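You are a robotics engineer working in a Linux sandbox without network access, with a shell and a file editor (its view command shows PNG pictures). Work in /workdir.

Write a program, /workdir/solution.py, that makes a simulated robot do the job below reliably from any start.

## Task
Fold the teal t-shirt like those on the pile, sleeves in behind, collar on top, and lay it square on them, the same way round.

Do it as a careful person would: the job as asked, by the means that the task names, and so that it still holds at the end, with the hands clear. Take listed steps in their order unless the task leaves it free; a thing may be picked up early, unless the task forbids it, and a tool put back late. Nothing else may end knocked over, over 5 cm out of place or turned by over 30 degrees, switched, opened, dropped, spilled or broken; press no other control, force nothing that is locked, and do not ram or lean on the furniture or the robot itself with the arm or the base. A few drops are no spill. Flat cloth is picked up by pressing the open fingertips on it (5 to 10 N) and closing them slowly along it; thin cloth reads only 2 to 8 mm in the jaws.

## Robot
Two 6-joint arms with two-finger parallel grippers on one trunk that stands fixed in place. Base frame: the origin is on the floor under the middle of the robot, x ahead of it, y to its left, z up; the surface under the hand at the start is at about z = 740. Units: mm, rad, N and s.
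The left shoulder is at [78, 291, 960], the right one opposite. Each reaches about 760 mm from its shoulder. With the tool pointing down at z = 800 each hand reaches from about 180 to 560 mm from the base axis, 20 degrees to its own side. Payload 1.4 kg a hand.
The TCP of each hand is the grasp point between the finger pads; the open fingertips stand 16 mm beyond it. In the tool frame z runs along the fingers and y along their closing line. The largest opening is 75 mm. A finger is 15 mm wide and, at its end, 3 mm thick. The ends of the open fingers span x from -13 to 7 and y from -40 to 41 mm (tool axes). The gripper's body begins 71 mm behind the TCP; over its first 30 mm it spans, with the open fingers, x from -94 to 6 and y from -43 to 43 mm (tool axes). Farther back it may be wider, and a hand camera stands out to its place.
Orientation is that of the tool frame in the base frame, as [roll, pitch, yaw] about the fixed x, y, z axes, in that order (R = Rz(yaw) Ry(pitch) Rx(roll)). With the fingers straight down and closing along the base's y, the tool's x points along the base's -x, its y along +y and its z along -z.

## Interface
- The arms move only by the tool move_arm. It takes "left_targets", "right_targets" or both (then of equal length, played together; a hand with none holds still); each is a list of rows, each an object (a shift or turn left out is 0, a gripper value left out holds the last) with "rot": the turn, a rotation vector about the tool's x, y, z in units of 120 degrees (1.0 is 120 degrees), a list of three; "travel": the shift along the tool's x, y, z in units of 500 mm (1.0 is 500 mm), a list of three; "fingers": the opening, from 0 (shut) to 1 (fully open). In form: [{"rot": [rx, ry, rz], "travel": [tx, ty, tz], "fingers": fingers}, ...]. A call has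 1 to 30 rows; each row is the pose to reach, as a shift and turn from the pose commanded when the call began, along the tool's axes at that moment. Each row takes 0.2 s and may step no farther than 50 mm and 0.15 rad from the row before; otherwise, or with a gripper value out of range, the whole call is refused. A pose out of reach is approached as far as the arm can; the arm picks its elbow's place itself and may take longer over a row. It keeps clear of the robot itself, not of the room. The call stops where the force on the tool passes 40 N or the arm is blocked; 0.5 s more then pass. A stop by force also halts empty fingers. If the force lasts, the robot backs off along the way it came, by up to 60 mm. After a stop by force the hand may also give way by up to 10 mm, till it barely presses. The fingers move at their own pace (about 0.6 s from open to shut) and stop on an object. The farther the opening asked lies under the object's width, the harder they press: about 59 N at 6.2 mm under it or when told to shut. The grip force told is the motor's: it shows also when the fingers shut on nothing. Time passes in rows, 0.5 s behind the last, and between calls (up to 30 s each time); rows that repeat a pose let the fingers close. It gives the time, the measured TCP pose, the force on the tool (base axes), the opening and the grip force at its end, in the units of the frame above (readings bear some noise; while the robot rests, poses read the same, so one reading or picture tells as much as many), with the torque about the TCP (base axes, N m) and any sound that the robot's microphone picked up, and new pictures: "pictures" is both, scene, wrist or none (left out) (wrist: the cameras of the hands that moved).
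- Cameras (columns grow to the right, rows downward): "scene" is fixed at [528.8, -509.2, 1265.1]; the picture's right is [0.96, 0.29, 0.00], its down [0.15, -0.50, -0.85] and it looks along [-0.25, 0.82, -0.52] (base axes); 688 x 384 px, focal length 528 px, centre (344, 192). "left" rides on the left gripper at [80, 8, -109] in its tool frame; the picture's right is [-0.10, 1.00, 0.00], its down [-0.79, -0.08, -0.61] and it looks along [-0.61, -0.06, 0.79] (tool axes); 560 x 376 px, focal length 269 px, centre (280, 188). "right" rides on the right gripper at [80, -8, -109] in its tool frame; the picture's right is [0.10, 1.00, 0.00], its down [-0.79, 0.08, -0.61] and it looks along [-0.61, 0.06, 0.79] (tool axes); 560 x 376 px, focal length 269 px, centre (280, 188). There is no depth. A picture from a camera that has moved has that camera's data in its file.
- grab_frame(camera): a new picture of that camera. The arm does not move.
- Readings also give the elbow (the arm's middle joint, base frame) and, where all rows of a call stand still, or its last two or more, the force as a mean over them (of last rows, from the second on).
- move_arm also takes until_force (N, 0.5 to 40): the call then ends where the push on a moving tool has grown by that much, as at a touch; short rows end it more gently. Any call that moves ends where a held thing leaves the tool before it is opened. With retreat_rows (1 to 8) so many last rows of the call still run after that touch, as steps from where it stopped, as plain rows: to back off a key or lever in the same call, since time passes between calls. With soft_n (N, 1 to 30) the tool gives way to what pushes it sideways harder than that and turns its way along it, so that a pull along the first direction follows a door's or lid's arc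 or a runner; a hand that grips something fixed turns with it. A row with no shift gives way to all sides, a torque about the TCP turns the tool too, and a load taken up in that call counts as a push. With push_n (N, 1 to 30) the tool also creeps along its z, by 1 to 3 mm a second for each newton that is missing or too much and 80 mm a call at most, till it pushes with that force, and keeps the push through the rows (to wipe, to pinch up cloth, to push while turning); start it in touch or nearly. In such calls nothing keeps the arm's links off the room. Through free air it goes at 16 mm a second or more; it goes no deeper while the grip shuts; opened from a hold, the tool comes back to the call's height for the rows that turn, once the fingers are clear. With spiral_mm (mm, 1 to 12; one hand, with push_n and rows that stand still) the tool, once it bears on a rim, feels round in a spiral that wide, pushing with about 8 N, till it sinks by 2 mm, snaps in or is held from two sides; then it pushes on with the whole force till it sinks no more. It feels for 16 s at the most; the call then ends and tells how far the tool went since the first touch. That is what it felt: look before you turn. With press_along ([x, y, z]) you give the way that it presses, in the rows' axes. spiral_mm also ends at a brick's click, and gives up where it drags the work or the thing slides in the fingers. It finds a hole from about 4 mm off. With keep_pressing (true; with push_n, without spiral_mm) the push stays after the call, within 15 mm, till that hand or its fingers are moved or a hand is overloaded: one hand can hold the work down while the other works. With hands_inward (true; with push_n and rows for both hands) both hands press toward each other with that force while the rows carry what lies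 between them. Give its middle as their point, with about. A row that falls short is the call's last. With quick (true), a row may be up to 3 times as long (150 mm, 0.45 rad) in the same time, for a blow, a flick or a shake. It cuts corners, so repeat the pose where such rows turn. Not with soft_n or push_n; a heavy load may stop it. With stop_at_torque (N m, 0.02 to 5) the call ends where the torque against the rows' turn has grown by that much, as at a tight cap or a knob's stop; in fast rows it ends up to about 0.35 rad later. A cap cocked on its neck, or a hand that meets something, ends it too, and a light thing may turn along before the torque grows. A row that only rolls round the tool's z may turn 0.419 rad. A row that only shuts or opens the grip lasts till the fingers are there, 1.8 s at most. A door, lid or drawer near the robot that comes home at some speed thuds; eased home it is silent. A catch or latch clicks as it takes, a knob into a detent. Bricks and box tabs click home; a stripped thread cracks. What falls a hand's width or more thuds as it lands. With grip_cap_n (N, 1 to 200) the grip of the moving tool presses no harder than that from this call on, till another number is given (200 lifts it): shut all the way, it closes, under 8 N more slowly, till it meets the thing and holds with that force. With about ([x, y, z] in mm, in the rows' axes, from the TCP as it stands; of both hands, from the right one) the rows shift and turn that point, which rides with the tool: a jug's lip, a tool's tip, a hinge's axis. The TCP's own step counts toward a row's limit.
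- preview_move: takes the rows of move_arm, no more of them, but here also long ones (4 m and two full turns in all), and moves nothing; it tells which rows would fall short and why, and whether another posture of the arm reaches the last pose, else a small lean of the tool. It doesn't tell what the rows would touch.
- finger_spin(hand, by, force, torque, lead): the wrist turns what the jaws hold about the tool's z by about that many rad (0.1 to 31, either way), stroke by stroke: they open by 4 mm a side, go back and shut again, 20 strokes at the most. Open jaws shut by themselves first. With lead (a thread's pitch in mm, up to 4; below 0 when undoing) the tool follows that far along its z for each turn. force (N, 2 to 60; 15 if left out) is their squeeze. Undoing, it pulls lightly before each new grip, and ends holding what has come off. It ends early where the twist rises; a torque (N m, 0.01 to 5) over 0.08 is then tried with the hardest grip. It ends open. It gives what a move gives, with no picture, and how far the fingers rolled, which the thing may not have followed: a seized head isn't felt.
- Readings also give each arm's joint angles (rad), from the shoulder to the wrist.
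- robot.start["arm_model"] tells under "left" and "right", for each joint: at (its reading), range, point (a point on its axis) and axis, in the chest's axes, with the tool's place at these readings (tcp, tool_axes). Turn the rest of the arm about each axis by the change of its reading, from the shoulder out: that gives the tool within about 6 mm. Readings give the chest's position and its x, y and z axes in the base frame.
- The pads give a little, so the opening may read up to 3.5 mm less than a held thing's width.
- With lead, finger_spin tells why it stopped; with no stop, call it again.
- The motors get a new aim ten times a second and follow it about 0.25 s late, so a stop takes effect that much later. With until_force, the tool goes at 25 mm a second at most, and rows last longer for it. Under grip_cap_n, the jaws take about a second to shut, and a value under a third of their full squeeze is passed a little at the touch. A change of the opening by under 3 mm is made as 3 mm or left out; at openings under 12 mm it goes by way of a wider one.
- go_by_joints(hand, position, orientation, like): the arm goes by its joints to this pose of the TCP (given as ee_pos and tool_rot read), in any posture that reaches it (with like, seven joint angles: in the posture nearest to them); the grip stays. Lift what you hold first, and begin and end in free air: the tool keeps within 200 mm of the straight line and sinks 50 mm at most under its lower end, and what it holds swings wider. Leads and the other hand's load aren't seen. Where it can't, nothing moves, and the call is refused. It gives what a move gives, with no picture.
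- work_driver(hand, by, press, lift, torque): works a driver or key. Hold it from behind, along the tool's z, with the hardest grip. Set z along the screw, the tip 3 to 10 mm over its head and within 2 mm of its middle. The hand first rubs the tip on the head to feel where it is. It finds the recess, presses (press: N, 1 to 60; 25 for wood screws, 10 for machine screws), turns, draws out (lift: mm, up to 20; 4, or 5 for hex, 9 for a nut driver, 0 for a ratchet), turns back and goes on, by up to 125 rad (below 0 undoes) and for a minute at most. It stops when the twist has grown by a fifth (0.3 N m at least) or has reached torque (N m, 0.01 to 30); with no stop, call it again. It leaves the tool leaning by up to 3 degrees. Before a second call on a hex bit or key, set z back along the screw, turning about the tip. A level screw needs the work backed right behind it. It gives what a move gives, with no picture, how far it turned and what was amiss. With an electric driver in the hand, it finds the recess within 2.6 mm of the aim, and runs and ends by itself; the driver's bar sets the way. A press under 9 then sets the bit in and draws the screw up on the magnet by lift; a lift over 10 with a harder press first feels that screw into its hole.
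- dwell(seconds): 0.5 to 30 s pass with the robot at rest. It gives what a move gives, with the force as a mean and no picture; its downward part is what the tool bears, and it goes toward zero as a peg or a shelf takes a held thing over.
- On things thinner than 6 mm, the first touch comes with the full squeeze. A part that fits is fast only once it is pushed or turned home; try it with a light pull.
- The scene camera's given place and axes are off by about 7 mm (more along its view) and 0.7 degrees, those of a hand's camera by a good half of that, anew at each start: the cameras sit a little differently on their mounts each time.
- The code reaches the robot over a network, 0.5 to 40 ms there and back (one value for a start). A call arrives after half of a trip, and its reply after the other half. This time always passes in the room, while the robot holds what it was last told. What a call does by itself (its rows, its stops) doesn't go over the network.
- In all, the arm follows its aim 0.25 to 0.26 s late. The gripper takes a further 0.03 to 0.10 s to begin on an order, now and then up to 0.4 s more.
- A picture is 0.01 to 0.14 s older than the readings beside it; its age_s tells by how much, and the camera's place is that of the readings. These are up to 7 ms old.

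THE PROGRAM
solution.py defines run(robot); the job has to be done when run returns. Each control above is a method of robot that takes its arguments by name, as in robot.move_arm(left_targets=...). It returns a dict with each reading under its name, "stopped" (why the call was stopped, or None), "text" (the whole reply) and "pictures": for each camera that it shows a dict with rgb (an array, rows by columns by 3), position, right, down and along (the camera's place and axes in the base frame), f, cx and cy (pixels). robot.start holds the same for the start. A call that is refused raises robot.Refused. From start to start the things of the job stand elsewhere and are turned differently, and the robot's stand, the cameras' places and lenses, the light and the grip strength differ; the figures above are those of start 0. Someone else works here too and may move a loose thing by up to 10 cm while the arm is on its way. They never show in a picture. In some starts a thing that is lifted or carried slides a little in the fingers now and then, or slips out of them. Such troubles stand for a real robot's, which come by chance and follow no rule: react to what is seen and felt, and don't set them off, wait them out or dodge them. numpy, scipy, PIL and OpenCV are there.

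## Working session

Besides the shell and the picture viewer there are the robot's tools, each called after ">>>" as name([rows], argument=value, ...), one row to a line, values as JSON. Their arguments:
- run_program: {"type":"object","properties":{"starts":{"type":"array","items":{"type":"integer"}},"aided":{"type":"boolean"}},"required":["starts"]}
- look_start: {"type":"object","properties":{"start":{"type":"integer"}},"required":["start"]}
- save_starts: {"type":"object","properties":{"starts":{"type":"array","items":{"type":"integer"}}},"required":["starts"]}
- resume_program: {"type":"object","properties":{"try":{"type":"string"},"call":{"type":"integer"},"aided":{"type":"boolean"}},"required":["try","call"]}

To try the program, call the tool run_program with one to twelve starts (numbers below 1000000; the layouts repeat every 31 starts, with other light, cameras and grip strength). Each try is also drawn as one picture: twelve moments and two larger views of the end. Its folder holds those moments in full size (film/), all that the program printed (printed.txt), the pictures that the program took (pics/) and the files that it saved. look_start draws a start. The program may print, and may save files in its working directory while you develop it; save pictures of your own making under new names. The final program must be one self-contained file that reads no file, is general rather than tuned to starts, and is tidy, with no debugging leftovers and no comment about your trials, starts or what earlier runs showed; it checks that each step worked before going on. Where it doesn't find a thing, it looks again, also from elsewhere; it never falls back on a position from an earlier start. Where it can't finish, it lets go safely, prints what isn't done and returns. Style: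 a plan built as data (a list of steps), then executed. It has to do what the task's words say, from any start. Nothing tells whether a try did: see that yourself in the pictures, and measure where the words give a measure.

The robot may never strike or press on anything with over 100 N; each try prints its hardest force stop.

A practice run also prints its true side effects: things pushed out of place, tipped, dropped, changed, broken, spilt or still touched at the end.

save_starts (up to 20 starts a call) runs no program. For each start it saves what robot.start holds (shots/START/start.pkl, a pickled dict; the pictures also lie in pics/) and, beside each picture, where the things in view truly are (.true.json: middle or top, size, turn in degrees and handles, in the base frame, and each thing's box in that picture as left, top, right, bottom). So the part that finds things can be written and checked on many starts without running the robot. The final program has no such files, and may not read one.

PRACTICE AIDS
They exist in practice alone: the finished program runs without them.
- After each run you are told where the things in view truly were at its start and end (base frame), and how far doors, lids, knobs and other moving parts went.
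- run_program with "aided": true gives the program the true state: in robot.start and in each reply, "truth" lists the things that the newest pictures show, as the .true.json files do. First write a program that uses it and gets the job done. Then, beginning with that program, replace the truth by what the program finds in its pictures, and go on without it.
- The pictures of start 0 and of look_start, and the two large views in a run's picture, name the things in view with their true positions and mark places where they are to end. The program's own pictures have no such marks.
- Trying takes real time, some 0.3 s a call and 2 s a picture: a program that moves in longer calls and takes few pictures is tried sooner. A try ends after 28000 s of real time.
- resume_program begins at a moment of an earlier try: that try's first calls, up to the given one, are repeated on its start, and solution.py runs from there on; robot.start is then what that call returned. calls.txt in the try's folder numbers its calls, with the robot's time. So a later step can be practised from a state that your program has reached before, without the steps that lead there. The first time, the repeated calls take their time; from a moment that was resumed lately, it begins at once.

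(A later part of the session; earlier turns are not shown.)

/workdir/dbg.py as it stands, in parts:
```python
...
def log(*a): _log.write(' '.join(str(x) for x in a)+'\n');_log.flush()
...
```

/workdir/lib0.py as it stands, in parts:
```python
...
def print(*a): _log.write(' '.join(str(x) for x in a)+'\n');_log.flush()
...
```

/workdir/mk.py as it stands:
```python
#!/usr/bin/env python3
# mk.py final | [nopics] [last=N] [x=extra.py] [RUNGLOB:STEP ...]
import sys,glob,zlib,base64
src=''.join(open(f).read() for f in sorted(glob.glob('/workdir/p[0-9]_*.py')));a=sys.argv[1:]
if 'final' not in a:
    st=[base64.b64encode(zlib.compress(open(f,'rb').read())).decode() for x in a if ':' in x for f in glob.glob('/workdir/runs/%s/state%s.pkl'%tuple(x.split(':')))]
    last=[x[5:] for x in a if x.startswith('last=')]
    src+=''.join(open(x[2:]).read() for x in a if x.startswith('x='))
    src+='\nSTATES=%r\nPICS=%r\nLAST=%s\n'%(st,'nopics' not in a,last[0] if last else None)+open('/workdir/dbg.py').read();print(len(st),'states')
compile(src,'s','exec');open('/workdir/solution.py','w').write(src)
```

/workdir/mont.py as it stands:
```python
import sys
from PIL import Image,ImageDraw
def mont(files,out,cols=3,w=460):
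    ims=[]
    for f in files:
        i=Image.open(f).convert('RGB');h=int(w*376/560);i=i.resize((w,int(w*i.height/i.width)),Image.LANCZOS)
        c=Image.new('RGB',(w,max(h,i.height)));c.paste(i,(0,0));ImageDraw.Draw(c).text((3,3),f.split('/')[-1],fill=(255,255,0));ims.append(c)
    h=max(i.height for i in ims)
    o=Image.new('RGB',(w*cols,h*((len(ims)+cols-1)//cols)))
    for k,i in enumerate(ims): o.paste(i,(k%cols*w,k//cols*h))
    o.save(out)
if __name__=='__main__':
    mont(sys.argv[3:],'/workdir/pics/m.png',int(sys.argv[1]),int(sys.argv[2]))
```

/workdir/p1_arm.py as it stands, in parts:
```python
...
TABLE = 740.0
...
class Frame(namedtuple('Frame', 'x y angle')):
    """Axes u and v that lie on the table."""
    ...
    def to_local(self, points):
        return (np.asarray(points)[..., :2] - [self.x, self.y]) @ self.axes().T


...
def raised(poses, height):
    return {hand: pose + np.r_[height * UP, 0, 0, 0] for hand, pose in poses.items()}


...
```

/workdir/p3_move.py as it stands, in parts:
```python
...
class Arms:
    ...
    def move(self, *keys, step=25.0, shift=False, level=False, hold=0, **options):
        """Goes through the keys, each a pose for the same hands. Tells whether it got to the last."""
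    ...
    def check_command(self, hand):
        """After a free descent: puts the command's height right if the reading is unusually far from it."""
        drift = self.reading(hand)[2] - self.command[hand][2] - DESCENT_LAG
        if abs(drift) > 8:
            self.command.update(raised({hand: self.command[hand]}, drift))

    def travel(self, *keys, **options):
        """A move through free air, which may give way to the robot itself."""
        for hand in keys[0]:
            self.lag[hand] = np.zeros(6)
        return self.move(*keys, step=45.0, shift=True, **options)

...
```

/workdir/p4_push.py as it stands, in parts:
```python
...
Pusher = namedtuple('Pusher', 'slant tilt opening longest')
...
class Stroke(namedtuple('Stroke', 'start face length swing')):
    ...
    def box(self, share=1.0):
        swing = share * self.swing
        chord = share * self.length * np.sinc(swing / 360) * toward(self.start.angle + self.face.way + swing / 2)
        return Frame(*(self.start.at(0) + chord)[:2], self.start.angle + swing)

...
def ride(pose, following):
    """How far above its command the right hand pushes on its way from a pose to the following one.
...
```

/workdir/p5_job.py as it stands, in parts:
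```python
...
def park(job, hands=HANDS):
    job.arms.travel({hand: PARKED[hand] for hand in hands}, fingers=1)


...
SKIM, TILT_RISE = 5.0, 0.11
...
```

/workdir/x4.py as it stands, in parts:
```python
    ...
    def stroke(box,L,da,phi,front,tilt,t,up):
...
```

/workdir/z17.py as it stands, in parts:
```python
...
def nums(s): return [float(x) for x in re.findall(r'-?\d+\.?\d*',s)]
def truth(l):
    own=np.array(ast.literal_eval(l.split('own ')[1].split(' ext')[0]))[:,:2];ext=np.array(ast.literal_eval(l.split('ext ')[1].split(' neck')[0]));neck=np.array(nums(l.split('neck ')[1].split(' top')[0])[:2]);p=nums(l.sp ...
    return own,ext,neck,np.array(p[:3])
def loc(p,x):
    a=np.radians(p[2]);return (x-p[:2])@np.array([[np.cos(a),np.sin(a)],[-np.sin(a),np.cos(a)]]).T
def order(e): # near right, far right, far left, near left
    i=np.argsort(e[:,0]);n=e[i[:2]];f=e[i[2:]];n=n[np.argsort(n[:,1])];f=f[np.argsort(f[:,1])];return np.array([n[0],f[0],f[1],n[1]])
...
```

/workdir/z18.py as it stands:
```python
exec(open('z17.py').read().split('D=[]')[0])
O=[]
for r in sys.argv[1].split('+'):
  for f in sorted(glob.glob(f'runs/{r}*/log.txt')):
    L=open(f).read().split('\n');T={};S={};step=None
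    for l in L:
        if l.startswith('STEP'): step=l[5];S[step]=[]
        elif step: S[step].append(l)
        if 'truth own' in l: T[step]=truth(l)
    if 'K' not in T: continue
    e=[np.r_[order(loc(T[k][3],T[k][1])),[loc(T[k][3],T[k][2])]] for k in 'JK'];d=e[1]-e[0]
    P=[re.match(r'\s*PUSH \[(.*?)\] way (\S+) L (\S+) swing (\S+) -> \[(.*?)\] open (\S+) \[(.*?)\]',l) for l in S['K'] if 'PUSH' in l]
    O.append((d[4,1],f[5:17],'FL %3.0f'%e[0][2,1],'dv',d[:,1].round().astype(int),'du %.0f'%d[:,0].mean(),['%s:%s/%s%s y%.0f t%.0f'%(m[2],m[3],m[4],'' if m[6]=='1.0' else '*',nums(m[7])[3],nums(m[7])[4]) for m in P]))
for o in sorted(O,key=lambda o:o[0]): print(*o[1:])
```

```bash
cd /workdir; ./mk.py nopics; python3 z18.py 06[3-7] | head -24
```

```text
0 states
067_start143 FL  93 dv [ -3 -12 -13  -4 -12] du -1 ['-90:180/11 y100 t-8', '-90:329/-24 y107 t-8']
066_start121 FL  89 dv [ -8 -12 -11  -7 -12] du -0 ['-90:180/-5 y97 t-8', '-90:246/12 y89 t-8', '-90:92/9* y68 t-14', '-90:15/-3* y82 t-14']
063_start102 FL 109 dv [ -9 -11 -10 -10 -11] du -1 ['-90:210/0 y100 t-8', '-90:136/15 y97 t-8', '-90:82/15* y78 t-14']
065_start112 FL  85 dv [ -1   0 -11  -2 -11] du 2 ['-90:210/6 y103 t-8', '-90:311/-29 y109 t-8']
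067_start183 FL 103 dv [-11 -11 -10 -11 -11] du -1 ['-90:330/-10 y101 t-8', '-90:60/0 y90 t-8', '-90:90/11* y58 t-22', '-90:65/5* y73 t-22']
065_start116 FL 114 dv [  1  -9 -10  10 -10] du 0 ['-90:291/-27 y100 t-8', '-90:70/1 y66 t-8', '-90:63/4 y63 t-8', '-90:62/4 y63 t-8', '-90:62/4 y63 t-8', '-90:60/4 y63 t-8', '-90:60/4 y63 t-8', '-90:58/3 y64 t-8']
067_start174 FL  86 dv [ -4 -10 -10  -4 -10] du -1 ['-90:180/11 y101 t-8', '-90:342/-30 y112 t-8']
067_start152 FL  99 dv [ -5 -11 -10  -6  -9] du -1 ['-90:180/-5 y99 t-8', '-90:239/10 y92 t-8', '-90:89/8* y69 t-22']
067_start131 FL 101 dv [ -9 -10  -9  -9  -9] du -0 ['-90:210/-25 y99 t-8', '-90:219/30 y72 t-8', '-90:98/16* y70 t-22', '-90:35/-1* y85 t-22']
063_start101 FL  96 dv [-6 -8 -9 -5 -8] du -0 ['-90:150/-27 y99 t-8', '-90:60/4 y76 t-8', '-90:132/38 y74 t-8']
067_start162 FL 103 dv [-8 -5 -8 -7 -6] du 1 ['-90:210/-25 y98 t-4', '-90:221/29 y72 t-8', '-90:90/14* y71 t-22']
066_start122 FL  99 dv [ 3 -6 -6 -2 -6] du -1 ['-90:120/18 y104 t-8', '-90:234/-40 y121 t-8']
067_start133 FL  96 dv [-6 -6 -6 -6 -6] du -2 ['-90:180/0 y99 t-8', '-90:173/16 y96 t-8', '-90:95/13* y79 t-22']
067_start164 FL  97 dv [-4 -6 -1 -5 -6] du -2 ['-90:180/0 y101 t-8', '-90:148/13 y99 t-8', '-90:93/12* y79 t-22']
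066_start119 FL  85 dv [-2 -4 -4  0 -5] du 1 ['-90:150/36 y94 t-8', '-90:168/-47 y128 t-8', '-90:18/-5 y80 t-4']
065_start115 FL 102 dv [-4 -4 -7 -3 -4] du -1 ['-90:120/32 y99 t-8', '-90:240/-58 y130 t-8', '90:49/-5 y-110 t-8']
063_start98/ FL  90 dv [-2 -3 -4 -3 -4] du -1 ['-90:120/7 y105 t-8', '-90:204/-36 y110 t-8']
063_start100 FL  96 dv [-3 -3 -3 -4 -3] du -0 ['-90:240/-22 y98 t-8', '-90:185/25 y75 t-8', '-90:87/16* y69 t-14']
066_start116 FL 114 dv [  0  -3 -11   0  -3] du 0 ['-90:120/-7 y99 t-8', '-90:168/-18 y88 t-8']
065_start113 FL  95 dv [-2 -2 -3 -2 -3] du 0 ['-90:150/-22 y103 t-8', '-90:168/35 y79 t-8']
067_start132 FL  94 dv [-4 -2 -3 -4 -2] du 0 ['-90:150/-22 y97 t-4', '-90:194/37 y73 t-8']
067_start163 FL  99 dv [-2 -2 -3 -1 -2] du 0 ['-90:180/-22 y100 t-8', '-90:142/35 y76 t-8']
065_start108 FL  98 dv [ 1 -2 -2  0 -2] du 1 ['-90:120/22 y97 t-8', '-90:172/-42 y117 t-8']
063_start97/ FL 100 dv [-1 -1 -1  0 -2] du 0 ['-90:120/0 y93 t-8', '-90:268/16 y92 t-8']
```

>>> run_program(starts=[205,236,267], aided=true)

```text
start 205: the program ran to its end; ended at 312 s after 127 calls; force stops 0; side effects: none; picture: runs/069_start205/film.png
truly, at the start (base frame, mm): teal t-shirt middle [521.0, -55.0, 742.0], its own corners (two of the hem, then the upper outer ends) [[300.0, 125.0, 742.0], [280.0, -207.0, 742.0], [620.0, -314.0, 743.0], [651.0, 189.0, 743.0]], the middle of its top edge [724.0, -68.0, 742.0], 100% lying open; folded teal t-shirt middle [480.0, -586.0, 771.0], turned -102.0 degrees; folded teal t-shirt middle [490.0, -588.0, 750.0], turned -104.0 degrees
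truly, at the end (base frame, mm): teal t-shirt middle [460.0, -600.0, 794.0], its own corners (two of the hem, then the upper outer ends) [[542.0, -595.0, 791.0], [540.0, -606.0, 792.0], [522.0, -555.0, 795.0], [509.0, -661.0, 794.0]], the middle of its top edge [571.0, -632.0, 783.0], 28% lying open; folded teal t-shirt middle [475.0, -588.0, 771.0], turned -97.0 degrees; folded teal t-shirt middle [486.0, -597.0, 750.0], turned -99.0 degrees

start 236: the program ran to its end; ended at 294 s after 121 calls; force stops 0; side effects: none; picture: runs/069_start236/film.png
truly, at the start (base frame, mm): teal t-shirt middle [521.0, -55.0, 742.0], its own corners (two of the hem, then the upper outer ends) [[300.0, 125.0, 742.0], [280.0, -207.0, 742.0], [620.0, -314.0, 743.0], [651.0, 189.0, 743.0]], the middle of its top edge [724.0, -68.0, 742.0], 100% lying open; folded teal t-shirt middle [480.0, -586.0, 771.0], turned -102.0 degrees; folded teal t-shirt middle [490.0, -588.0, 750.0], turned -104.0 degrees
truly, at the end (base frame, mm): teal t-shirt middle [459.0, -588.0, 793.0], its own corners (two of the hem, then the upper outer ends) [[555.0, -583.0, 791.0], [549.0, -641.0, 788.0], [517.0, -538.0, 796.0], [500.0, -655.0, 792.0]], the middle of its top edge [567.0, -628.0, 785.0], 27% lying open; folded teal t-shirt middle [469.0, -583.0, 771.0], turned -100.0 degrees; folded teal t-shirt middle [481.0, -596.0, 750.0], turned -100.0 degrees

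start 267: the program ran to its end; ended at 311 s after 126 calls; force stops 0; side effects: none; picture: runs/069_start267/film.png
truly, at the start (base frame, mm): teal t-shirt middle [521.0, -55.0, 742.0], its own corners (two of the hem, then the upper outer ends) [[300.0, 125.0, 742.0], [280.0, -207.0, 742.0], [620.0, -314.0, 743.0], [651.0, 189.0, 743.0]], the middle of its top edge [724.0, -68.0, 742.0], 100% lying open; folded teal t-shirt middle [480.0, -586.0, 771.0], turned -102.0 degrees; folded teal t-shirt middle [490.0, -588.0, 750.0], turned -104.0 degrees
truly, at the end (base frame, mm): teal t-shirt middle [459.0, -590.0, 793.0], its own corners (two of the hem, then the upper outer ends) [[570.0, -560.0, 786.0], [535.0, -631.0, 790.0], [532.0, -540.0, 799.0], [499.0, -662.0, 793.0]], the middle of its top edge [572.0, -619.0, 783.0], 27% lying open; folded teal t-shirt middle [465.0, -585.0, 771.0], turned -101.0 degrees; folded teal t-shirt middle [474.0, -596.0, 750.0], turned -101.0 degrees
```

```bash
cd /workdir; python3 z18.py 069; python3 gw.py '069*' J 3; cp pics/m.png pics/mJ.png; python3 gw.py '069*' K 3; python3 -c "
import cv2,numpy as np
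cv2.imwrite('pics/m.png',cv2.resize(np.vstack([cv2.imread('pics/mJ.png'),cv2.imread('pics/m.png')]),None,fx=1.6,fy=1.6))"; sed -n '/STEP J/,/END K/p' runs/069_start205/log.txt | cut -c1-260
```

```text
069_start236 FL  85 dv [ -4 -13 -12  -4 -14] du -2 ['-90:330/10 y97 t-8', '-90:183/-21 y102 t-8']
069_start267 FL  96 dv [ -4 -11 -12  -4 -12] du -1 ['-90:270/8 y100 t-8', '-90:247/-22 y104 t-8']
069_start205 FL  88 dv [ -4 -12 -12  -4 -11] du -2 ['-90:210/13 y98 t-8', '-90:301/-25 y108 t-8']
069_start205 ext -115, -83   95,-108   92,  88 -109,  78 neck  103, -21 top 811 fit    2,  -4 -3.6 | low   15,  -2  -5 | pile 385,-76,12 home 480,-586,-12
069_start236 ext -113, -72  102, -91   97,  85 -111,  80 neck  106, -14 top 815 fit    4,  -4 -3.6 | low   16,  -1  -2 | pile 388,-76,9 home 480,-586,-12
069_start267 ext -108, -79  107, -86  101,  96 -109,  70 neck  113,  -1 top 815 fit    6,  -1  0.4 | low   13,   1  -2 | pile 392,-77,10 home 480,-586,-12
069_start205 ext -119, -87   89,-120   93,  76 -109,  74 neck  101, -32 top 811 fit    4, -12 -3.8 | low   12,  -8  -2 | pile 475,-588,-7 home 480,-586,-12
069_start236 ext -117, -77   96,-104  100,  72 -109,  76 neck  104, -27 top 815 fit    2, -13 -4.6 | low   14, -11   0 | pile 469,-583,-10 home 480,-586,-12
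069_start267 ext -112, -83  102, -97  103,  84 -108,  66 neck  112, -13 top 815 fit    7,  -8 -1.9 | low   11,  -9   0 | pile 465,-585,-11 home 480,-586,-12
STEP J lay the shirt on the pile
   c91 t225   | l 545,3,843,-84,33,0 lag -1,0,3,-0,1,0 F-9,4,-1 g47.0 | r 548,-118,842,96,33,-2 lag -0,-2,5,0,-0,-1 F3,1,0 g46.8
   c92 t226 [J0]  | l 548,2,790,-84,34,1 lag 2,-1,7,-0,1,1 F-0,-0,1 g47.0 | r 559,-116,788,93,35,-1 lag 0,-2,5,0,-0,-1 F-2,0,1 g46.8
  undisturbed True
   c93 t228   | l 547,10,762,-85,33,-0 lag -0,-3,7,-0,0,0 F-8,3,2 g47.0 | r 561,-114,764,92,35,-0 lag 1,-1,7,0,-0,-1 F-2,-0,1 g46.8
   c94 t229   | l 558,5,747,-85,34,1 lag 8,-9,30,-0,2,2 F1,-0,6 g46.9 | r 566,-110,750,93,35,-1 lag 8,3,33,-0,1,-2 F-9,-3,8 g46.6
   c95 t231   | l 566,2,748,-85,36,3 lag 17,-11,32,-0,3,4 F0,0,6 g5.8 | r 577,-108,749,93,36,-3 lag 19,5,32,-0,2,-5 F1,-1,7 g4.4
   c96 t233   | l 541,12,862,-85,33,14 lag -1,-4,-5,-0,1,-1 F-1,-1,-1 g5.4 | r 547,-112,860,96,34,-13 lag -4,5,-6,0,1,1 F-2,0,-1 g4.2
  landing_turn -0.6
   c97 t236   | l 366,-22,881,-83,33,21 lag -0,-6,-1,-1,0,-1 F4,-4,-2 g5.4 | r 381,-144,881,98,34,-20 lag -1,4,-1,0,1,1 F3,2,0 g4.2
   c98 t239   | l 280,-34,806,-84,38,22 lag 3,-11,10,0,2,0 F0,-1,2 g5.4 | r 294,-157,802,98,33,-28 lag 1,8,6,0,2,-1 F0,-1,3 g4.1
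   c99 t240   | l 280,-33,806,-84,38,23 lag 3,-9,10,1,2,0 F1,-0,2 g22.4 | r 296,-162,801,98,32,-29 lag 2,2,4,0,0,-1 F0,-1,1 g22.1
   c100 t241   | l 263,-4,814,-87,32,13 lag -3,2,-5,-0,-1,-0 F-2,4,-2 g22.4 | r 282,-184,815,98,31,-27 lag -3,-2,-3,-0,-0,0 F1,2,-2 g22.1
   c101 t242   | l 267,-6,905,-85,35,22 lag 0,0,-4,-0,-0,-0 F1,-0,-1 g22.4 | r 281,-182,906,98,31,-27 lag -4,1,-2,-0,0,0 F-2,-1,-3 g22.1
   c102 t244   | l 379,380,981,-20,15,0 lag -1,0,2,-0,0,0 F-1,-0,-1 g74.5
   c103 t248 [J1]  | r 258,-77,1034,1,13,2 lag -0,-2,-0,0,0,-0 F-1,0,-0 g74.6
   c104 t251 [J2]  | r 372,-190,1023,90,11,-6 lag -1,-0,0,-0,-0,-0 F-2,0,-2 g74.6
   c105 t254 [J3]  | r 296,-156,1039,46,12,-1 lag 3,2,-1,0,0,-0 F3,0,1 g74.6
  locate 6 [  67.2 -159.5   12.6  222.3  101.1   90.4  208.4   68.1   90.8] m0.87 box [388.2 -79.7   8.4 231.2 175.2]
  truth own [[449, -50, 791], [452, -61, 792], [417, -20, 795], [442, -124, 794]] ext [[262, -22], [290, -181], [500, -162], [457, 29]] neck 490,-75,783 top 811.0 | piles 385,-76,12 400,-75,7
  END J call 105 real 702
STEP K put the pile back in its place
  PUSH [387.8 -80.3   8.1] way -90 L 210 swing 13 -> [ 439.9 -283.3   20.7] open 1.0 [363.5   8.2 740.   98.1  -8.    0. ] tilts [-8, -8, -8, -8, -8, -8, -8, -8, -8, -8, -8, -8] | truth 385,-76,12 400,-75,7
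   c106 t255   | l 379,380,982,-20,15,0 lag -1,0,2,-0,0,0 F-3,-1,-1 g74.5
   c107 t258   | r 358,34,851,98,-8,-1 lag 0,-1,2,-0,-0,-0 F-7,-8,-1 g74.6
   c108 t260   | r 361,39,753,98,-8,-0 lag 1,2,5,-0,0,-0 F1,0,2 g74.6
   c109 t262   | r 362,40,743,98,-8,-1 lag 2,3,17,-0,0,-1 F-3,-2,6 g74.6
   c110 t267   | r 392,-198,746,111,-7,1 lag -5,5,-5,0,1,1 F3,4,-2 g74.6
   c111 t268   | r 377,-176,751,111,-7,2 lag -6,-5,-6,0,0,1 F0,-0,-2 g74.6
   c112 t270   | r 375,-178,916,111,-8,3 lag -2,-2,-4,-0,-0,1 F-2,-2,-3 g74.6
   c113 t274 [K0]  | r 342,-225,1029,-33,13,2 lag 1,1,-5,0,-0,-0 F1,-0,-0 g74.6
   c114 t278 [K1]  | r 371,-384,1024,56,11,-6 lag -1,1,1,-0,-0,-0 F-3,2,-2 g74.6
   c115 t280 [K2]  | r 328,-314,1038,11,12,-1 lag 3,-1,-1,0,0,-0 F2,-0,-0 g74.6
  locate 6 [ 147.4 -438.9   24.7  227.5  109.6   93.8  206.7   64.1   97.8] m0.88 box [ 444.2 -290.9   18.5  230.3  182.6]
  PUSH [ 444.  -291.6   18.2] way -90 L 301 swing -25 -> [ 474.1 -588.7   -6.7] open 1.0 [ 430.6 -200.2  740.   108.2   -8.     0. ] tilts [-8, -8, -8, -8, -8, -8, -8, -8, -8, -8, -8, -8, -8, -8, -8, -8] | truth 439,-288,21 453,-284,18
   c116 t282   | l 380,380,982,-20,15,0 lag -0,0,2,-0,0,0 F-1,-1,-1 g74.5
   c117 t286   | r 421,-171,854,108,-8,-0 lag -0,1,5,-1,0,-1 F-1,-0,2 g74.6
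   c118 t288   | r 422,-171,751,108,-8,-0 lag 0,1,4,-0,0,-0 F-4,-1,1 g74.6
   c119 t290   | r 423,-171,740,108,-8,-0 lag 1,1,14,-0,-0,-0 F-3,-1,8 g74.6
   c121 t297   | r 503,-493,746,84,-7,-0 lag 2,7,5,0,1,-1 F1,1,1 g74.6
   c122 t298   | r 503,-464,750,84,-7,1 lag -3,-0,-8,0,0,1 F-1,-1,-1 g74.6
   c123 t299   | r 498,-464,909,84,-7,1 lag -2,-0,-8,-0,1,1 F7,-2,1 g74.6
   c124 t305 [K3]  | r 424,-481,1025,-70,18,4 lag 3,0,-4,1,-0,0 F6,-3,4 g74.6
   c125 t308 [K4]  | r 347,-617,1017,18,16,-9 lag -0,1,2,-0,-0,-1 F-3,4,-3 g74.6
   c126 t310 [K5]  | r 360,-543,1032,-26,16,-1 lag 1,-3,-3,0,-0,0 F2,-2,2 g74.6
  locate 6 [ 145.5 -574.9   -6.6  228.8  106.9  105.9  210.4   65.3   97. ] m0.90 box [ 477.5 -600.8  -10.8  227.   187.5]
  truth own [[542, -595, 791], [540, -606, 792], [522, -555, 795], [509, -661, 794]] ext [[346, -660], [549, -718], [577, -524], [376, -501]] neck 571,-632,783 top 811.0 | piles 475,-588,-7 486,-597,-9
  END K call 126 real 837
```

View /workdir/pics/m.png

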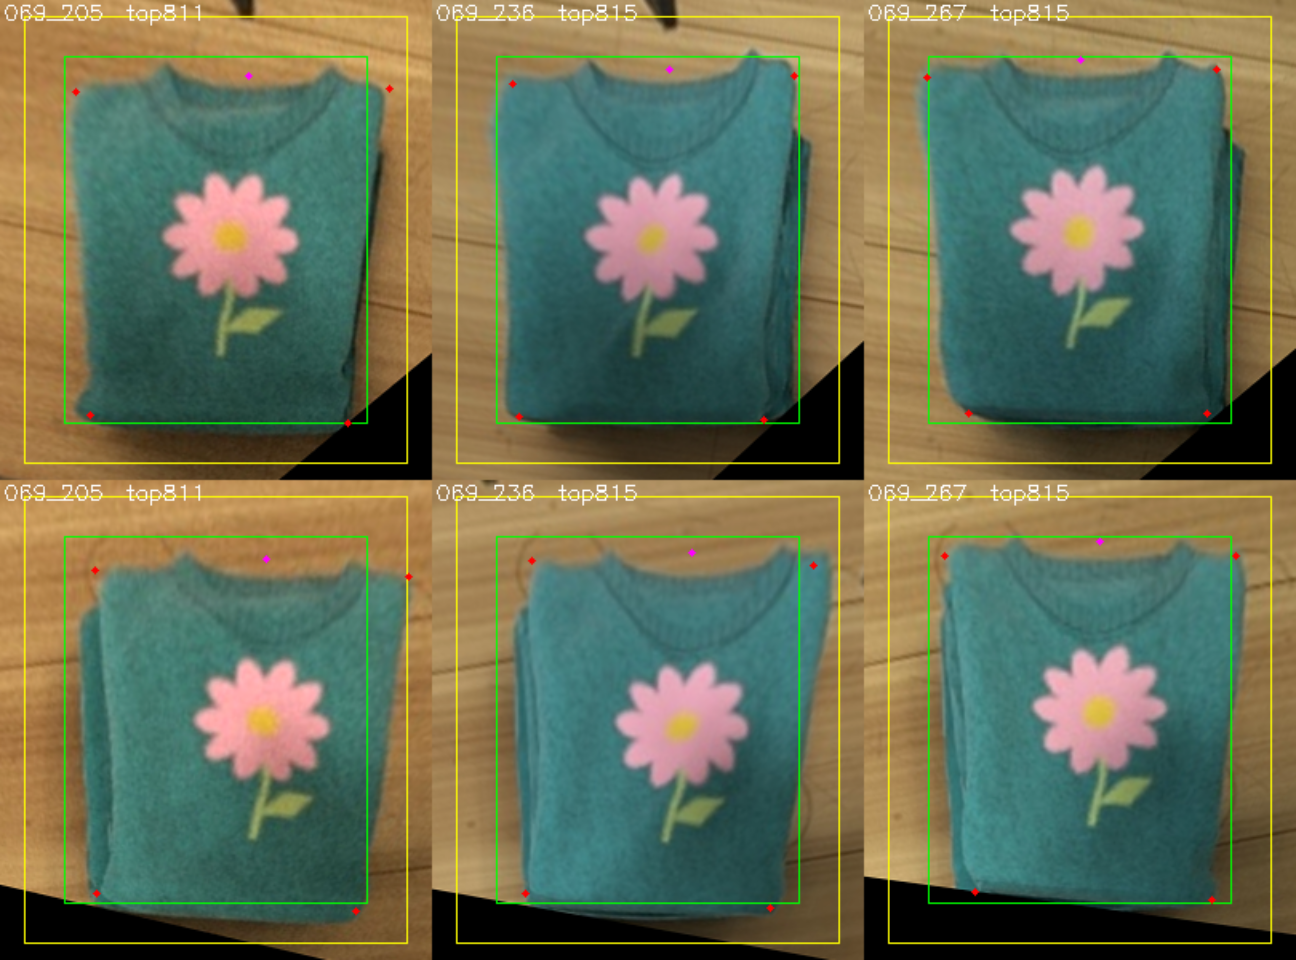

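```bash
cd /workdir; cat > e30.py <<'E'

def _tr(tag):
    t,l,s=_T['top'],_T['low'],_T['shirt'];f=Frame(*t['centre'][:2],t['yaw']+90)
    log('  TR',tag,'top',np.array(t['centre']),'%.1f'%(t['yaw']+90),'low',f.to_local(l['centre']),l['centre'][2],'%.1f'%(l['yaw']-t['yaw']),'neck',f.to_local(s['neck']),'ext',f.to_local(np.array(s['corners'])).ravel())
def push(job, stroke, poses, opening, skim):
    arms, share = job.arms, 0.0
    standing_off, *pushing, leaving = poses
    def right(pose, height):
        return raised({'right': pose}, height)
    park(job, ['left'])
    arms.travel(right(standing_off, 200), right(standing_off, 110), fingers=opening)
    arms.check_command('right')
    start=standing_off
    arms.move(right(start, 55), right(start, 8), step=14.0, level=True)
    arms.move(right(start, -14), step=5.0, level=True, hold=1,pictures='both');_tr('down')
    floor = arms.pose('right')[2] - TABLE
    skimming = [right(pose, floor + TILT_RISE * (pose[4] - start[4]) + skim - ride(before, pose))
                for before, pose in zip(poses, pushing)]
    keys=[right(start, floor + skim + 5), *skimming]
    cuts=[0,len(keys)] if stroke.swing>0 else [0,5,8,10,11,12,13,14,15,16,17]
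    for a,b in zip(cuts,cuts[1:]):
        if keys[a:b]: arms.move(*keys[a:b], step=14.0, level=True,pictures='both');_tr('key%d'%b)
    reached = arms.pose('right')
    arms.move(right(reached + leaving - pushing[-1], 12), level=True,pictures='both');_tr('left')
    arms.travel(right(arms.pose('right'), 170),pictures='both');_tr('up')
    return stroke.box(1)
E
./mk.py nopics x=e30.py 069_start205:J
```

```text
1 states
```

>>> resume_program(try="069_start205", call=105, aided=true)

```text
start 205: the program ran to its end; ended at 314 s after 27 calls; force stops 0; side effects: none; picture: runs/070_start205/film.png
truly, at the start (base frame, mm): teal t-shirt middle [521.0, -55.0, 742.0], its own corners (two of the hem, then the upper outer ends) [[300.0, 125.0, 742.0], [280.0, -207.0, 742.0], [620.0, -314.0, 743.0], [651.0, 189.0, 743.0]], the middle of its top edge [724.0, -68.0, 742.0], 100% lying open; folded teal t-shirt middle [480.0, -586.0, 771.0], turned -102.0 degrees; folded teal t-shirt middle [490.0, -588.0, 750.0], turned -104.0 degrees
truly, at the end (base frame, mm): teal t-shirt middle [456.0, -603.0, 794.0], its own corners (two of the hem, then the upper outer ends) [[538.0, -599.0, 791.0], [537.0, -610.0, 791.0], [519.0, -559.0, 795.0], [505.0, -664.0, 794.0]], the middle of its top edge [568.0, -636.0, 783.0], 28% lying open; folded teal t-shirt middle [472.0, -588.0, 771.0], turned -97.0 degrees; folded teal t-shirt middle [484.0, -597.0, 750.0], turned -99.0 degrees
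```

```bash
cd /workdir; grep -E "TR|PUSH|\| r" runs/070_start205/log.txt | cut -c1-220; ls runs/070_start205/*.jpg | xargs -n1 basename | tr '\n' ' '
```

```text
  PUSH [387.8 -80.3   8.1] way -90 L 210 swing 13 -> [ 439.9 -283.3   20.7] open 1.0 [363.5   8.2 740.   98.1  -8.    0. ] tilts [-8, -8, -8, -8, -8, -8, -8, -8, -8, -8, -8, -8] | truth 385,-76,12 400,-75,7
   c107 t258   | r 358,35,851,98,-7,-1 lag -0,-0,3,-0,-0,-0 F3,3,0 g74.6
   c108 t260   | r 360,39,753,98,-8,-0 lag 0,2,5,-0,0,-0 F-3,-4,2 g74.6
   c109 t262 [K0]  | r 361,40,743,98,-8,-1 lag 2,3,17,-0,1,-1 F-1,-2,6 g74.6
  TR down top [385. -76. 771.] 12.0 low [14.9 -2.1] 750.0 -5.0 neck [102.9 -20.9] ext [-109.1   78.4 -114.8  -83.    94.6 -108.    92.3   87.7]
   c110 t267 [K1]  | r 393,-198,746,111,-7,1 lag -5,4,-5,-0,1,1 F4,3,-3 g74.6
  TR key11 top [ 440. -288.  771.] 21.0 low [14.5 -1.3] 750.0 -3.0 neck [103.3 -26.8] ext [-108.7   73.9 -116.   -87.2   93.  -115.    93.2   81. ]
   c111 t268 [K2]  | r 378,-176,752,111,-8,2 lag -5,-5,-6,0,0,1 F1,-0,-2 g74.6
  TR left top [ 440. -288.  771.] 21.0 low [14.1 -2.2] 750.0 -3.0 neck [102.9 -27.7] ext [-108.7   73.9 -116.   -87.2   93.  -115.    93.2   81. ]
   c112 t270 [K3]  | r 377,-179,917,111,-8,3 lag -2,-2,-4,-0,-0,1 F-0,-2,-2 g74.6
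  TR up top [ 440. -288.  771.] 21.0 low [14.1 -2.2] 750.0 -3.0 neck [102.9 -27.7] ext [-108.7   73.9 -116.   -87.2   93.  -115.    93.2   81. ]
   c113 t274 [K4]  | r 342,-224,1029,-33,12,2 lag 1,2,-5,0,-1,0 F1,1,-0 g74.6
   c114 t278 [K5]  | r 370,-384,1024,56,11,-6 lag -2,1,1,-0,-0,-0 F-4,1,-2 g74.6
   c115 t280 [K6]  | r 328,-314,1038,11,12,-1 lag 3,-0,-2,0,0,-0 F2,-1,3 g74.6
  PUSH [ 445.2 -292.8   17.7] way -90 L 300 swing -24 -> [ 474.  -588.6   -6.6] open 1.0 [ 432.5 -201.3  740.   107.7   -8.     0. ] tilts [-8, -8, -8, -8, -8, -8, -8, -8, -8, -8, -8, -8, -8, -8, -8] | truth 440,-288,21 
   c117 t286   | r 423,-172,853,107,-8,-0 lag -1,1,4,-1,0,-0 F1,1,2 g74.6
   c118 t288   | r 424,-173,752,107,-8,-0 lag 1,1,4,-1,0,-0 F1,0,0 g74.6
   c119 t289 [K7]  | r 425,-172,740,107,-8,-0 lag 2,1,14,-1,0,-0 F-2,0,7 g74.6
  TR down top [ 440. -288.  771.] 21.0 low [14.1 -2.2] 750.0 -3.0 neck [102.9 -27.7] ext [-108.7   73.9 -116.   -87.2   93.  -115.    93.2   81. ]
   c120 t292 [K8]  | r 461,-268,744,102,-7,-0 lag -1,6,2,0,1,-0 F-3,1,0 g74.6
  TR key5 top [ 460. -371.  771.] 11.0 low [16.1  4. ] 750.0 -2.0 neck [102.3 -29.1] ext [-109.    73.2 -117.   -88.3   92.6 -115.8   92.9   79.7]
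   c121 t294 [K9]  | r 482,-341,744,96,-7,-1 lag 0,7,2,0,1,-1 F-4,2,2 g74.6
  TR key8 top [ 472. -442.  771.] 5.0 low [15.2  1.7] 750.0 -2.0 neck [101.6 -32. ] ext [-109.    73.8 -119.1  -88.    89.9 -119.3   94.    76.1]
   c122 t295 [K10]  | r 493,-391,745,92,-7,-0 lag 1,8,3,0,1,-1 F-4,1,1 g74.6
  TR key10 top [ 475. -490.  771.] 1.0 low [13.  -1.2] 750.0 -2.0 neck [101.4 -33.8] ext [-119.6  -87.9   89.9 -120.6   94.3   74.4 -107.7   73.9]
   c123 t296 [K11]  | r 498,-416,746,90,-7,-1 lag 2,7,4,0,1,-1 F-1,2,1 g74.6
  TR key11 top [ 476. -514.  771.] -1.0 low [12.1 -3.8] 750.0 -2.0 neck [100.6 -35.2] ext [-120.5  -88.1   88.2 -122.5   94.7   72.7 -108.3   72.1]
   c124 t297 [K12]  | r 500,-442,744,88,-7,-0 lag 2,8,2,0,1,-1 F-4,2,0 g74.6
  TR key12 top [ 475. -538.  771.] -3.0 low [13.3 -5.3] 750.0 -2.0 neck [102.  -34.7] ext [-119.5  -88.4   89.5 -122.5   95.3   73.1 -107.9   72.5]
   c125 t298 [K13]  | r 501,-469,743,86,-7,-0 lag 1,6,2,0,1,-1 F-4,3,0 g74.6
  TR key13 top [ 474. -564.  771.] -5.0 low [12.7 -6.9] 750.0 -2.0 neck [101.5 -35.3] ext [-119.7  -88.8   89.  -122.7   95.    72.6 -107.7   71.9]
   c126 t299 [K14]  | r 503,-493,744,84,-7,-0 lag 3,7,3,0,1,-1 F-7,3,1 g74.6
  TR key14 top [ 472. -588.  771.] -7.0 low [13.  -7.5] 750.0 -2.0 neck [101.1 -35.9] ext [-120.1  -88.3   87.7 -123.2   94.9   72.1 -107.6   72.4]
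   c127 t300 [K15]  | r 504,-464,745,84,-7,1 lag -3,0,-11,0,0,1 F4,-1,-2 g74.6
  TR left top [ 472. -588.  771.] -7.0 low [13.  -7.5] 750.0 -2.0 neck [101.1 -35.9] ext [-120.1  -88.3   87.7 -123.2   94.9   72.1 -107.6   72.4]
   c128 t302 [K16]  | r 499,-462,899,84,-8,2 lag -2,1,-13,-0,0,1 F0,-2,-2 g74.6
  TR up top [ 472. -588.  771.] -7.0 low [13.  -7.5] 750.0 -2.0 neck [101.1 -35.9] ext [-120.1  -88.3   87.7 -123.2   94.9   72.1 -107.6   72.4]
   c129 t307 [K17]  | r 423,-483,1025,-70,17,4 lag 2,-0,-3,1,-0,-0 F3,-2,3 g74.6
   c130 t311 [K18]  | r 347,-620,1017,18,15,-9 lag -0,-1,3,-0,-0,-1 F-2,1,-2 g74.6
   c131 t313 [K19]  | r 366,-551,1045,-27,19,-2 lag 1,-3,-4,0,-0,0 F2,-2,0 g74.6
   c132 t314   | l 380,380,982,-20,15,0 lag -0,0,2,-0,0,0 F-1,-0,0 g74.5 | r 379,-481,997,-10,14,-0 lag -1,-1,-3,-1,-1,-0 F5,-3,3 g74.6
K0_right.jpg K0_scene.jpg K10_right.jpg K10_scene.jpg K11_right.jpg K11_scene.jpg K12_right.jpg K12_scene.jpg K13_right.jpg K13_scene.jpg K14_right.jpg K14_scene.jpg K15_right.jpg K15_scene.jpg K16_right.jpg K16_scene.jpg K17_right.jpg K17_scene.jpg K18_right.jpg K18_scene.jpg K19_right.jpg K19_scene.jpg K1_right.jpg K1_scene.jpg K2_right.jpg K2_scene.jpg K3_right.jpg K3_scene.jpg K4_right.jpg K4_scene.jpg K5_right.jpg K5_scene.jpg K6_right.jpg K6_scene.jpg K7_right.jpg K7_scene.jpg K8_right.jpg K8_scene.jpg K9_right.jpg K9_scene.jpg S0_right.jpg S0_scene.jpg 
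```

```bash
cd /workdir; cat > z19.py <<'E'
exec(open('z17.py').read().split('D=[]')[0])
O=[]
for r in sys.argv[1].split('+'):
  for f in sorted(glob.glob(f'runs/{r}*/log.txt')):
    L=open(f).read().split('\n');T={};S={};step=None;W={}
    for l in L:
        if l.startswith('STEP'): step=l[5];S[step]=[]
        elif step: S[step].append(l)
        if 'truth own' in l: T[step]=truth(l);W[step]=nums(l.split('piles')[1])
    if 'K' not in T or 'J' not in T or len(W['K'])<6 or len(W['J'])<6: continue
    e=[np.r_[order(loc(T[k][3],T[k][1])),[loc(T[k][3],T[k][2])]] for k in 'JK'];d=e[1]-e[0]
    lo=[np.r_[loc(T[k][3],np.array(W[k][3:5])),W[k][5]-W[k][2]] for k in 'JK']
    P=[re.match(r'\s*PUSH \[(.*?)\] way (\S+) L (\S+) swing (\S+) -> \[(.*?)\] open (\S+) \[(.*?)\]',l) for l in S['K'] if 'PUSH' in l]
    n=int(f.split('start')[1].split('/')[0])
    O.append((n%31,f[5:17],'FL %3.0f'%e[0][2,1],'dv',d[:,1].round().astype(int),'low',lo[0].round().astype(int),lo[1].round().astype(int),['%s/%s%s'%(m[3],m[4],'' if m[6]=='1.0' else '*') for m in P]))
for o in sorted(O,key=lambda o:o[0]): print(*o)
E
python3 z19.py 06[3-9]; python3 mont.py 3 560 runs/070_start205/K{0,1,7,8,10,14}_right.jpg
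```

```text
0 063_start93/ FL 104 dv [ 0 -1 -1 -1 -1] low [11  6  0] [10 -6  0] ['374/-16']
0 066_start124 FL  99 dv [ 1  0 -1  1  0] low [10  5  0] [ 7 -7 -1] ['379/-11']
1 063_start94/ FL 121 dv [ 1 -2 -8  0 -2] low [11  6  0] [ 9 -6  0] ['349/-20']
1 066_start125 FL  86 dv [-2 -1 -2 -1 -1] low [11  6 -1] [ 8 -9 -2] ['120/0', '249/-14']
2 063_start95/ FL 105 dv [-1  0 -9  1 -1] low [11  5 -1] [ 5  4 -1] ['120/14', '227/-47']
2 066_start126 FL  84 dv [-1 -1  0 -1 -1] low [9 4 0] [3 1 0] ['150/22', '227/-51']
3 063_start96/ FL  91 dv [-1 -2  0 -1 -1] low [11  4 -1] [ 7 -3 -2] ['258/16']
4 063_start97/ FL 100 dv [-1 -1 -1  0 -2] low [11  2  0] [10  2 -1] ['120/0', '268/16']
5 063_start98/ FL  90 dv [-2 -3 -4 -3 -4] low [10  2 -2] [ 7 -4 -1] ['120/7', '204/-36']
6 063_start99/ FL 123 dv [-1  0 -6 -1  0] low [10  6  0] [10  1  1] ['330/-12']
7 063_start100 FL  96 dv [-3 -3 -3 -4 -3] low [11  5 -1] [ 4 -6 -2] ['240/-22', '185/25', '87/16*']
7 067_start131 FL 101 dv [ -9 -10  -9  -9  -9] low [13  6 -1] [ 8 -6 -1] ['210/-25', '219/30', '98/16*', '35/-1*']
7 067_start162 FL 103 dv [-8 -5 -8 -7 -6] low [12  5 -1] [ 6 -8 -1] ['210/-25', '221/29', '90/14*']
8 063_start101 FL  96 dv [-6 -8 -9 -5 -8] low [11  6  0] [11  4  2] ['150/-27', '60/4', '132/38']
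8 067_start132 FL  94 dv [-4 -2 -3 -4 -2] low [11  6  0] [ 9 -1  0] ['150/-22', '194/37']
8 067_start163 FL  99 dv [-2 -2 -3 -1 -2] low [11  6  0] [ 9  0 -1] ['180/-22', '142/35']
9 063_start102 FL 109 dv [ -9 -11 -10 -10 -11] low [12  1  0] [ 5 -2  0] ['210/0', '136/15', '82/15*']
9 067_start133 FL  96 dv [-6 -6 -6 -6 -6] low [14  2 -3] [ 7 -5 -2] ['180/0', '173/16', '95/13*']
9 067_start164 FL  97 dv [-4 -6 -1 -5 -6] low [13  3 -2] [ 5 -4 -2] ['180/0', '148/13', '93/12*']
10 063_start103 FL  85 dv [ 1 -1 -1  0 -1] low [13  6  0] [10 -5 -1] ['227/-22']
11 063_start104 FL  93 dv [-2 -1 -1 -1  0] low [10  6 -1] [ 5  0 -1] ['270/-40', '121/13']
12 065_start105 FL  81 dv [ 1  0  0 -1  0] low [12  4 -1] [ 9  0 -2] ['306/12']
13 065_start106 FL 103 dv [ 1 -2 -2 -1 -1] low [12  6  0] [10 -5 -1] ['240/-14']
13 066_start106 FL 100 dv [-1  0 -2 -1  0] low [12  6  0] [11  5  0] ['240/-7', '92/5', '23/3']
13 067_start137 FL  90 dv [ 1  2  2 -1  1] low [12  6 -1] [11  3 -1] ['240/-14', '79/9', '90/11', '106/9']
14 065_start107 FL  99 dv [ 0 -2 -2  2 -1] low [10  6  0] [9 1 0] ['90/-19', '114/11']
15 065_start108 FL  98 dv [ 1 -2 -2  0 -2] low [13  6  0] [10 -3 -1] ['120/22', '172/-42']
16 065_start109 FL  97 dv [ 0 -2 -3 -1 -1] low [13  7  0] [10 -9 -1] ['453/-16']
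17 065_start110 FL 108 dv [ 0 -2 -6  1  0] low [13  6  0] [5 2 0] ['460/-38']
18 065_start111 FL  81 dv [2 1 1 1 1] low [11  6 -1] [ 4  2 -1] ['330/-10', '101/-29']
19 065_start112 FL  85 dv [ -1   0 -11  -2 -11] low [13  3 -3] [11 -7 -1] ['210/6', '311/-29']
19 067_start143 FL  93 dv [ -3 -12 -13  -4 -12] low [14  0 -2] [12 -9 -1] ['180/11', '329/-24']
19 067_start174 FL  86 dv [ -4 -10 -10  -4 -10] low [16  1 -5] [12 -7 -2] ['180/11', '342/-30']
19 069_start205 FL  88 dv [ -4 -12 -12  -4 -11] low [15 -2 -5] [12 -8 -2] ['210/13', '301/-25']
19 069_start236 FL  85 dv [ -4 -13 -12  -4 -14] low [16 -1 -2] [ 14 -11   0] ['330/10', '183/-21']
19 069_start267 FL  96 dv [ -4 -11 -12  -4 -12] low [13  1 -2] [11 -9  0] ['270/8', '247/-22']
20 065_start113 FL  95 dv [-2 -2 -3 -2 -3] low [11  6  0] [ 7 -1  0] ['150/-22', '168/35']
21 065_start114 FL  97 dv [ 0  0 -1  0  0] low [11  4 -1] [ 9 -5 -1] ['331/-13']
22 065_start115 FL 102 dv [-4 -4 -7 -3 -4] low [16  6 -1] [11  3  0] ['120/32', '240/-58', '49/-5']
23 065_start116 FL 114 dv [  1  -9 -10  10 -10] low [12  5 -1] [6 5 3] ['291/-27', '70/1', '63/4', '62/4', '62/4', '60/4', '60/4', '58/3']
23 066_start116 FL 114 dv [  0  -3 -11   0  -3] low [13  6  0] [7 2 0] ['120/-7', '168/-18']
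24 066_start117 FL  87 dv [ 0  1  1 -1  0] low [11  6  0] [ 9 -1  0] ['412/-9']
25 066_start118 FL  94 dv [-3  0  1 -2  1] low [12  5 -1] [10  4 -1] ['210/-6', '171/19']
25 067_start149 FL  85 dv [-1  1  1  0  1] low [11  6 -1] [10  3  0] ['180/-16', '192/24']
26 066_start119 FL  85 dv [-2 -4 -4  0 -5] low [15  3  0] [12 -3 -1] ['150/36', '168/-47', '18/-5']
27 066_start120 FL  98 dv [-2  0  0 -2 -1] low [10  6  0] [ 7 -5 -1] ['372/-14']
28 066_start121 FL  89 dv [ -8 -12 -11  -7 -12] low [12  3 -1] [11  0  0] ['180/-5', '246/12', '92/9*', '15/-3*']
28 067_start152 FL  99 dv [ -5 -11 -10  -6  -9] low [13  2 -2] [ 9 -6 -1] ['180/-5', '239/10', '89/8*']
28 067_start183 FL 103 dv [-11 -11 -10 -11 -11] low [12  0 -1] [11 -5  0] ['330/-10', '60/0', '90/11*', '65/5*']
29 066_start122 FL  99 dv [ 3 -6 -6 -2 -6] low [11  3 -1] [10 -8 -1] ['120/18', '234/-40']
30 066_start123 FL  93 dv [ 1 -1  0  0 -1] low [12  6  0] [ 8 -4 -1] ['336/-24']
```

View /workdir/pics/m.png

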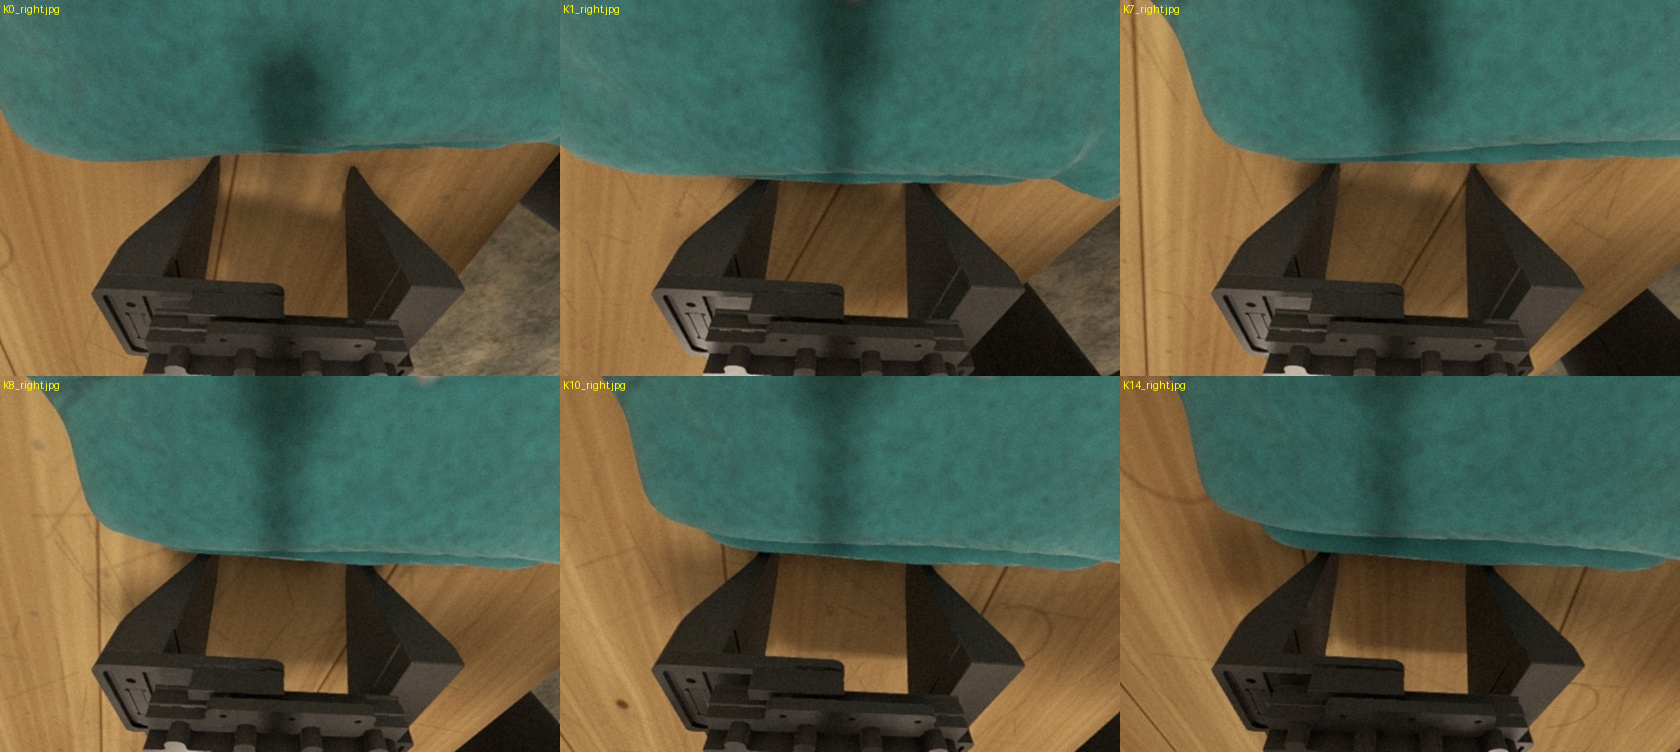

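```bash
cd /workdir; cat > e31.py <<'E'

STEP_,TILT_,SK_=%s
PUSHERS=(Pusher(0,TILT_,1.0,500),)+PUSHERS[1:]
def _tr(tag):
    t,l,s=_T['top'],_T['low'],_T['shirt'];f=Frame(*t['centre'][:2],t['yaw']+90)
    log('  TR',STEP_,TILT_,SK_,tag,'top',np.array(t['centre']),'%%.1f'%%(t['yaw']+90),'low',f.to_local(l['centre']),l['centre'][2],'%%.1f'%%(l['yaw']-t['yaw']),'neck',f.to_local(s['neck']),'ext',f.to_local(np.array(s['corners']))[:,1])
def push(job, stroke, poses, opening, skim):
    arms, share = job.arms, 0.0
    standing_off, *pushing, leaving = poses
    def right(pose, height):
        return raised({'right': pose}, height)
    park(job, ['left'])
    arms.travel(right(standing_off, 200), right(standing_off, 110), fingers=opening)
    arms.check_command('right')
    start=standing_off
    arms.move(right(start, 55), right(start, 8), step=14.0, level=True)
    arms.move(right(start, -14), step=5.0, level=True, hold=1)
    floor = arms.pose('right')[2] - TABLE;skim+=SK_
    skimming = [right(pose, floor + TILT_RISE * (pose[4] - start[4]) + skim - ride(before, pose))
                for before, pose in zip(poses, pushing)]
    arms.move(right(start, floor + skim + 5), *skimming, step=STEP_, level=True,pictures='wrist');_tr('end')
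    reached = arms.pose('right')
    arms.move(right(reached + leaving - pushing[-1], 12), level=True)
    arms.travel(right(arms.pose('right'), 170))
    return stroke.box(1)
E
cat > ex.sh <<'E'
#!/bin/bash
# ex.sh "params" STATE
cd /workdir; python3 -c "import sys;open('/tmp/e.py','w').write(open('e31.py').read()%sys.argv[1])" "$1"; ./mk.py nopics x=/tmp/e.py $2
E
chmod +x ex.sh; ./ex.sh "6.0,-8,0" 069_start205:J
```

```text
1 states
```

>>> resume_program(try="069_start205", call=105, aided=true)

```text
start 205: the program ran to its end; ended at 324 s after 24 calls; force stops 0; side effects: none; picture: runs/071_start205/film.png
truly, at the start (base frame, mm): teal t-shirt middle [521.0, -55.0, 742.0], its own corners (two of the hem, then the upper outer ends) [[300.0, 125.0, 742.0], [280.0, -207.0, 742.0], [620.0, -314.0, 743.0], [651.0, 189.0, 743.0]], the middle of its top edge [724.0, -68.0, 742.0], 100% lying open; folded teal t-shirt middle [480.0, -586.0, 771.0], turned -102.0 degrees; folded teal t-shirt middle [490.0, -588.0, 750.0], turned -104.0 degrees
truly, at the end (base frame, mm): teal t-shirt middle [460.0, -609.0, 794.0], its own corners (two of the hem, then the upper outer ends) [[542.0, -603.0, 791.0], [541.0, -614.0, 791.0], [523.0, -563.0, 795.0], [510.0, -669.0, 794.0]], the middle of its top edge [573.0, -640.0, 783.0], 27% lying open; folded teal t-shirt middle [476.0, -591.0, 771.0], turned -96.0 degrees; folded teal t-shirt middle [489.0, -600.0, 750.0], turned -99.0 degrees
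```

```bash
cd /workdir; ./ex.sh "30.0,-8,0" 069_start205:J
```

```text
1 states
```

>>> resume_program(try="069_start205", call=105, aided=true)

```text
start 205: the program ran to its end; ended at 306 s after 21 calls; force stops 0; side effects: none; picture: runs/072_start205/film.png
truly, at the start (base frame, mm): teal t-shirt middle [521.0, -55.0, 742.0], its own corners (two of the hem, then the upper outer ends) [[300.0, 125.0, 742.0], [280.0, -207.0, 742.0], [620.0, -314.0, 743.0], [651.0, 189.0, 743.0]], the middle of its top edge [724.0, -68.0, 742.0], 100% lying open; folded teal t-shirt middle [480.0, -586.0, 771.0], turned -102.0 degrees; folded teal t-shirt middle [490.0, -588.0, 750.0], turned -104.0 degrees
truly, at the end (base frame, mm): teal t-shirt middle [461.0, -598.0, 794.0], its own corners (two of the hem, then the upper outer ends) [[543.0, -592.0, 791.0], [542.0, -604.0, 791.0], [524.0, -553.0, 795.0], [511.0, -658.0, 794.0]], the middle of its top edge [573.0, -629.0, 783.0], 28% lying open; folded teal t-shirt middle [475.0, -589.0, 771.0], turned -97.0 degrees; folded teal t-shirt middle [487.0, -598.0, 750.0], turned -99.0 degrees
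```

```bash
cd /workdir; ./ex.sh "14.0,-20,0" 069_start205:J
```

```text
1 states
```

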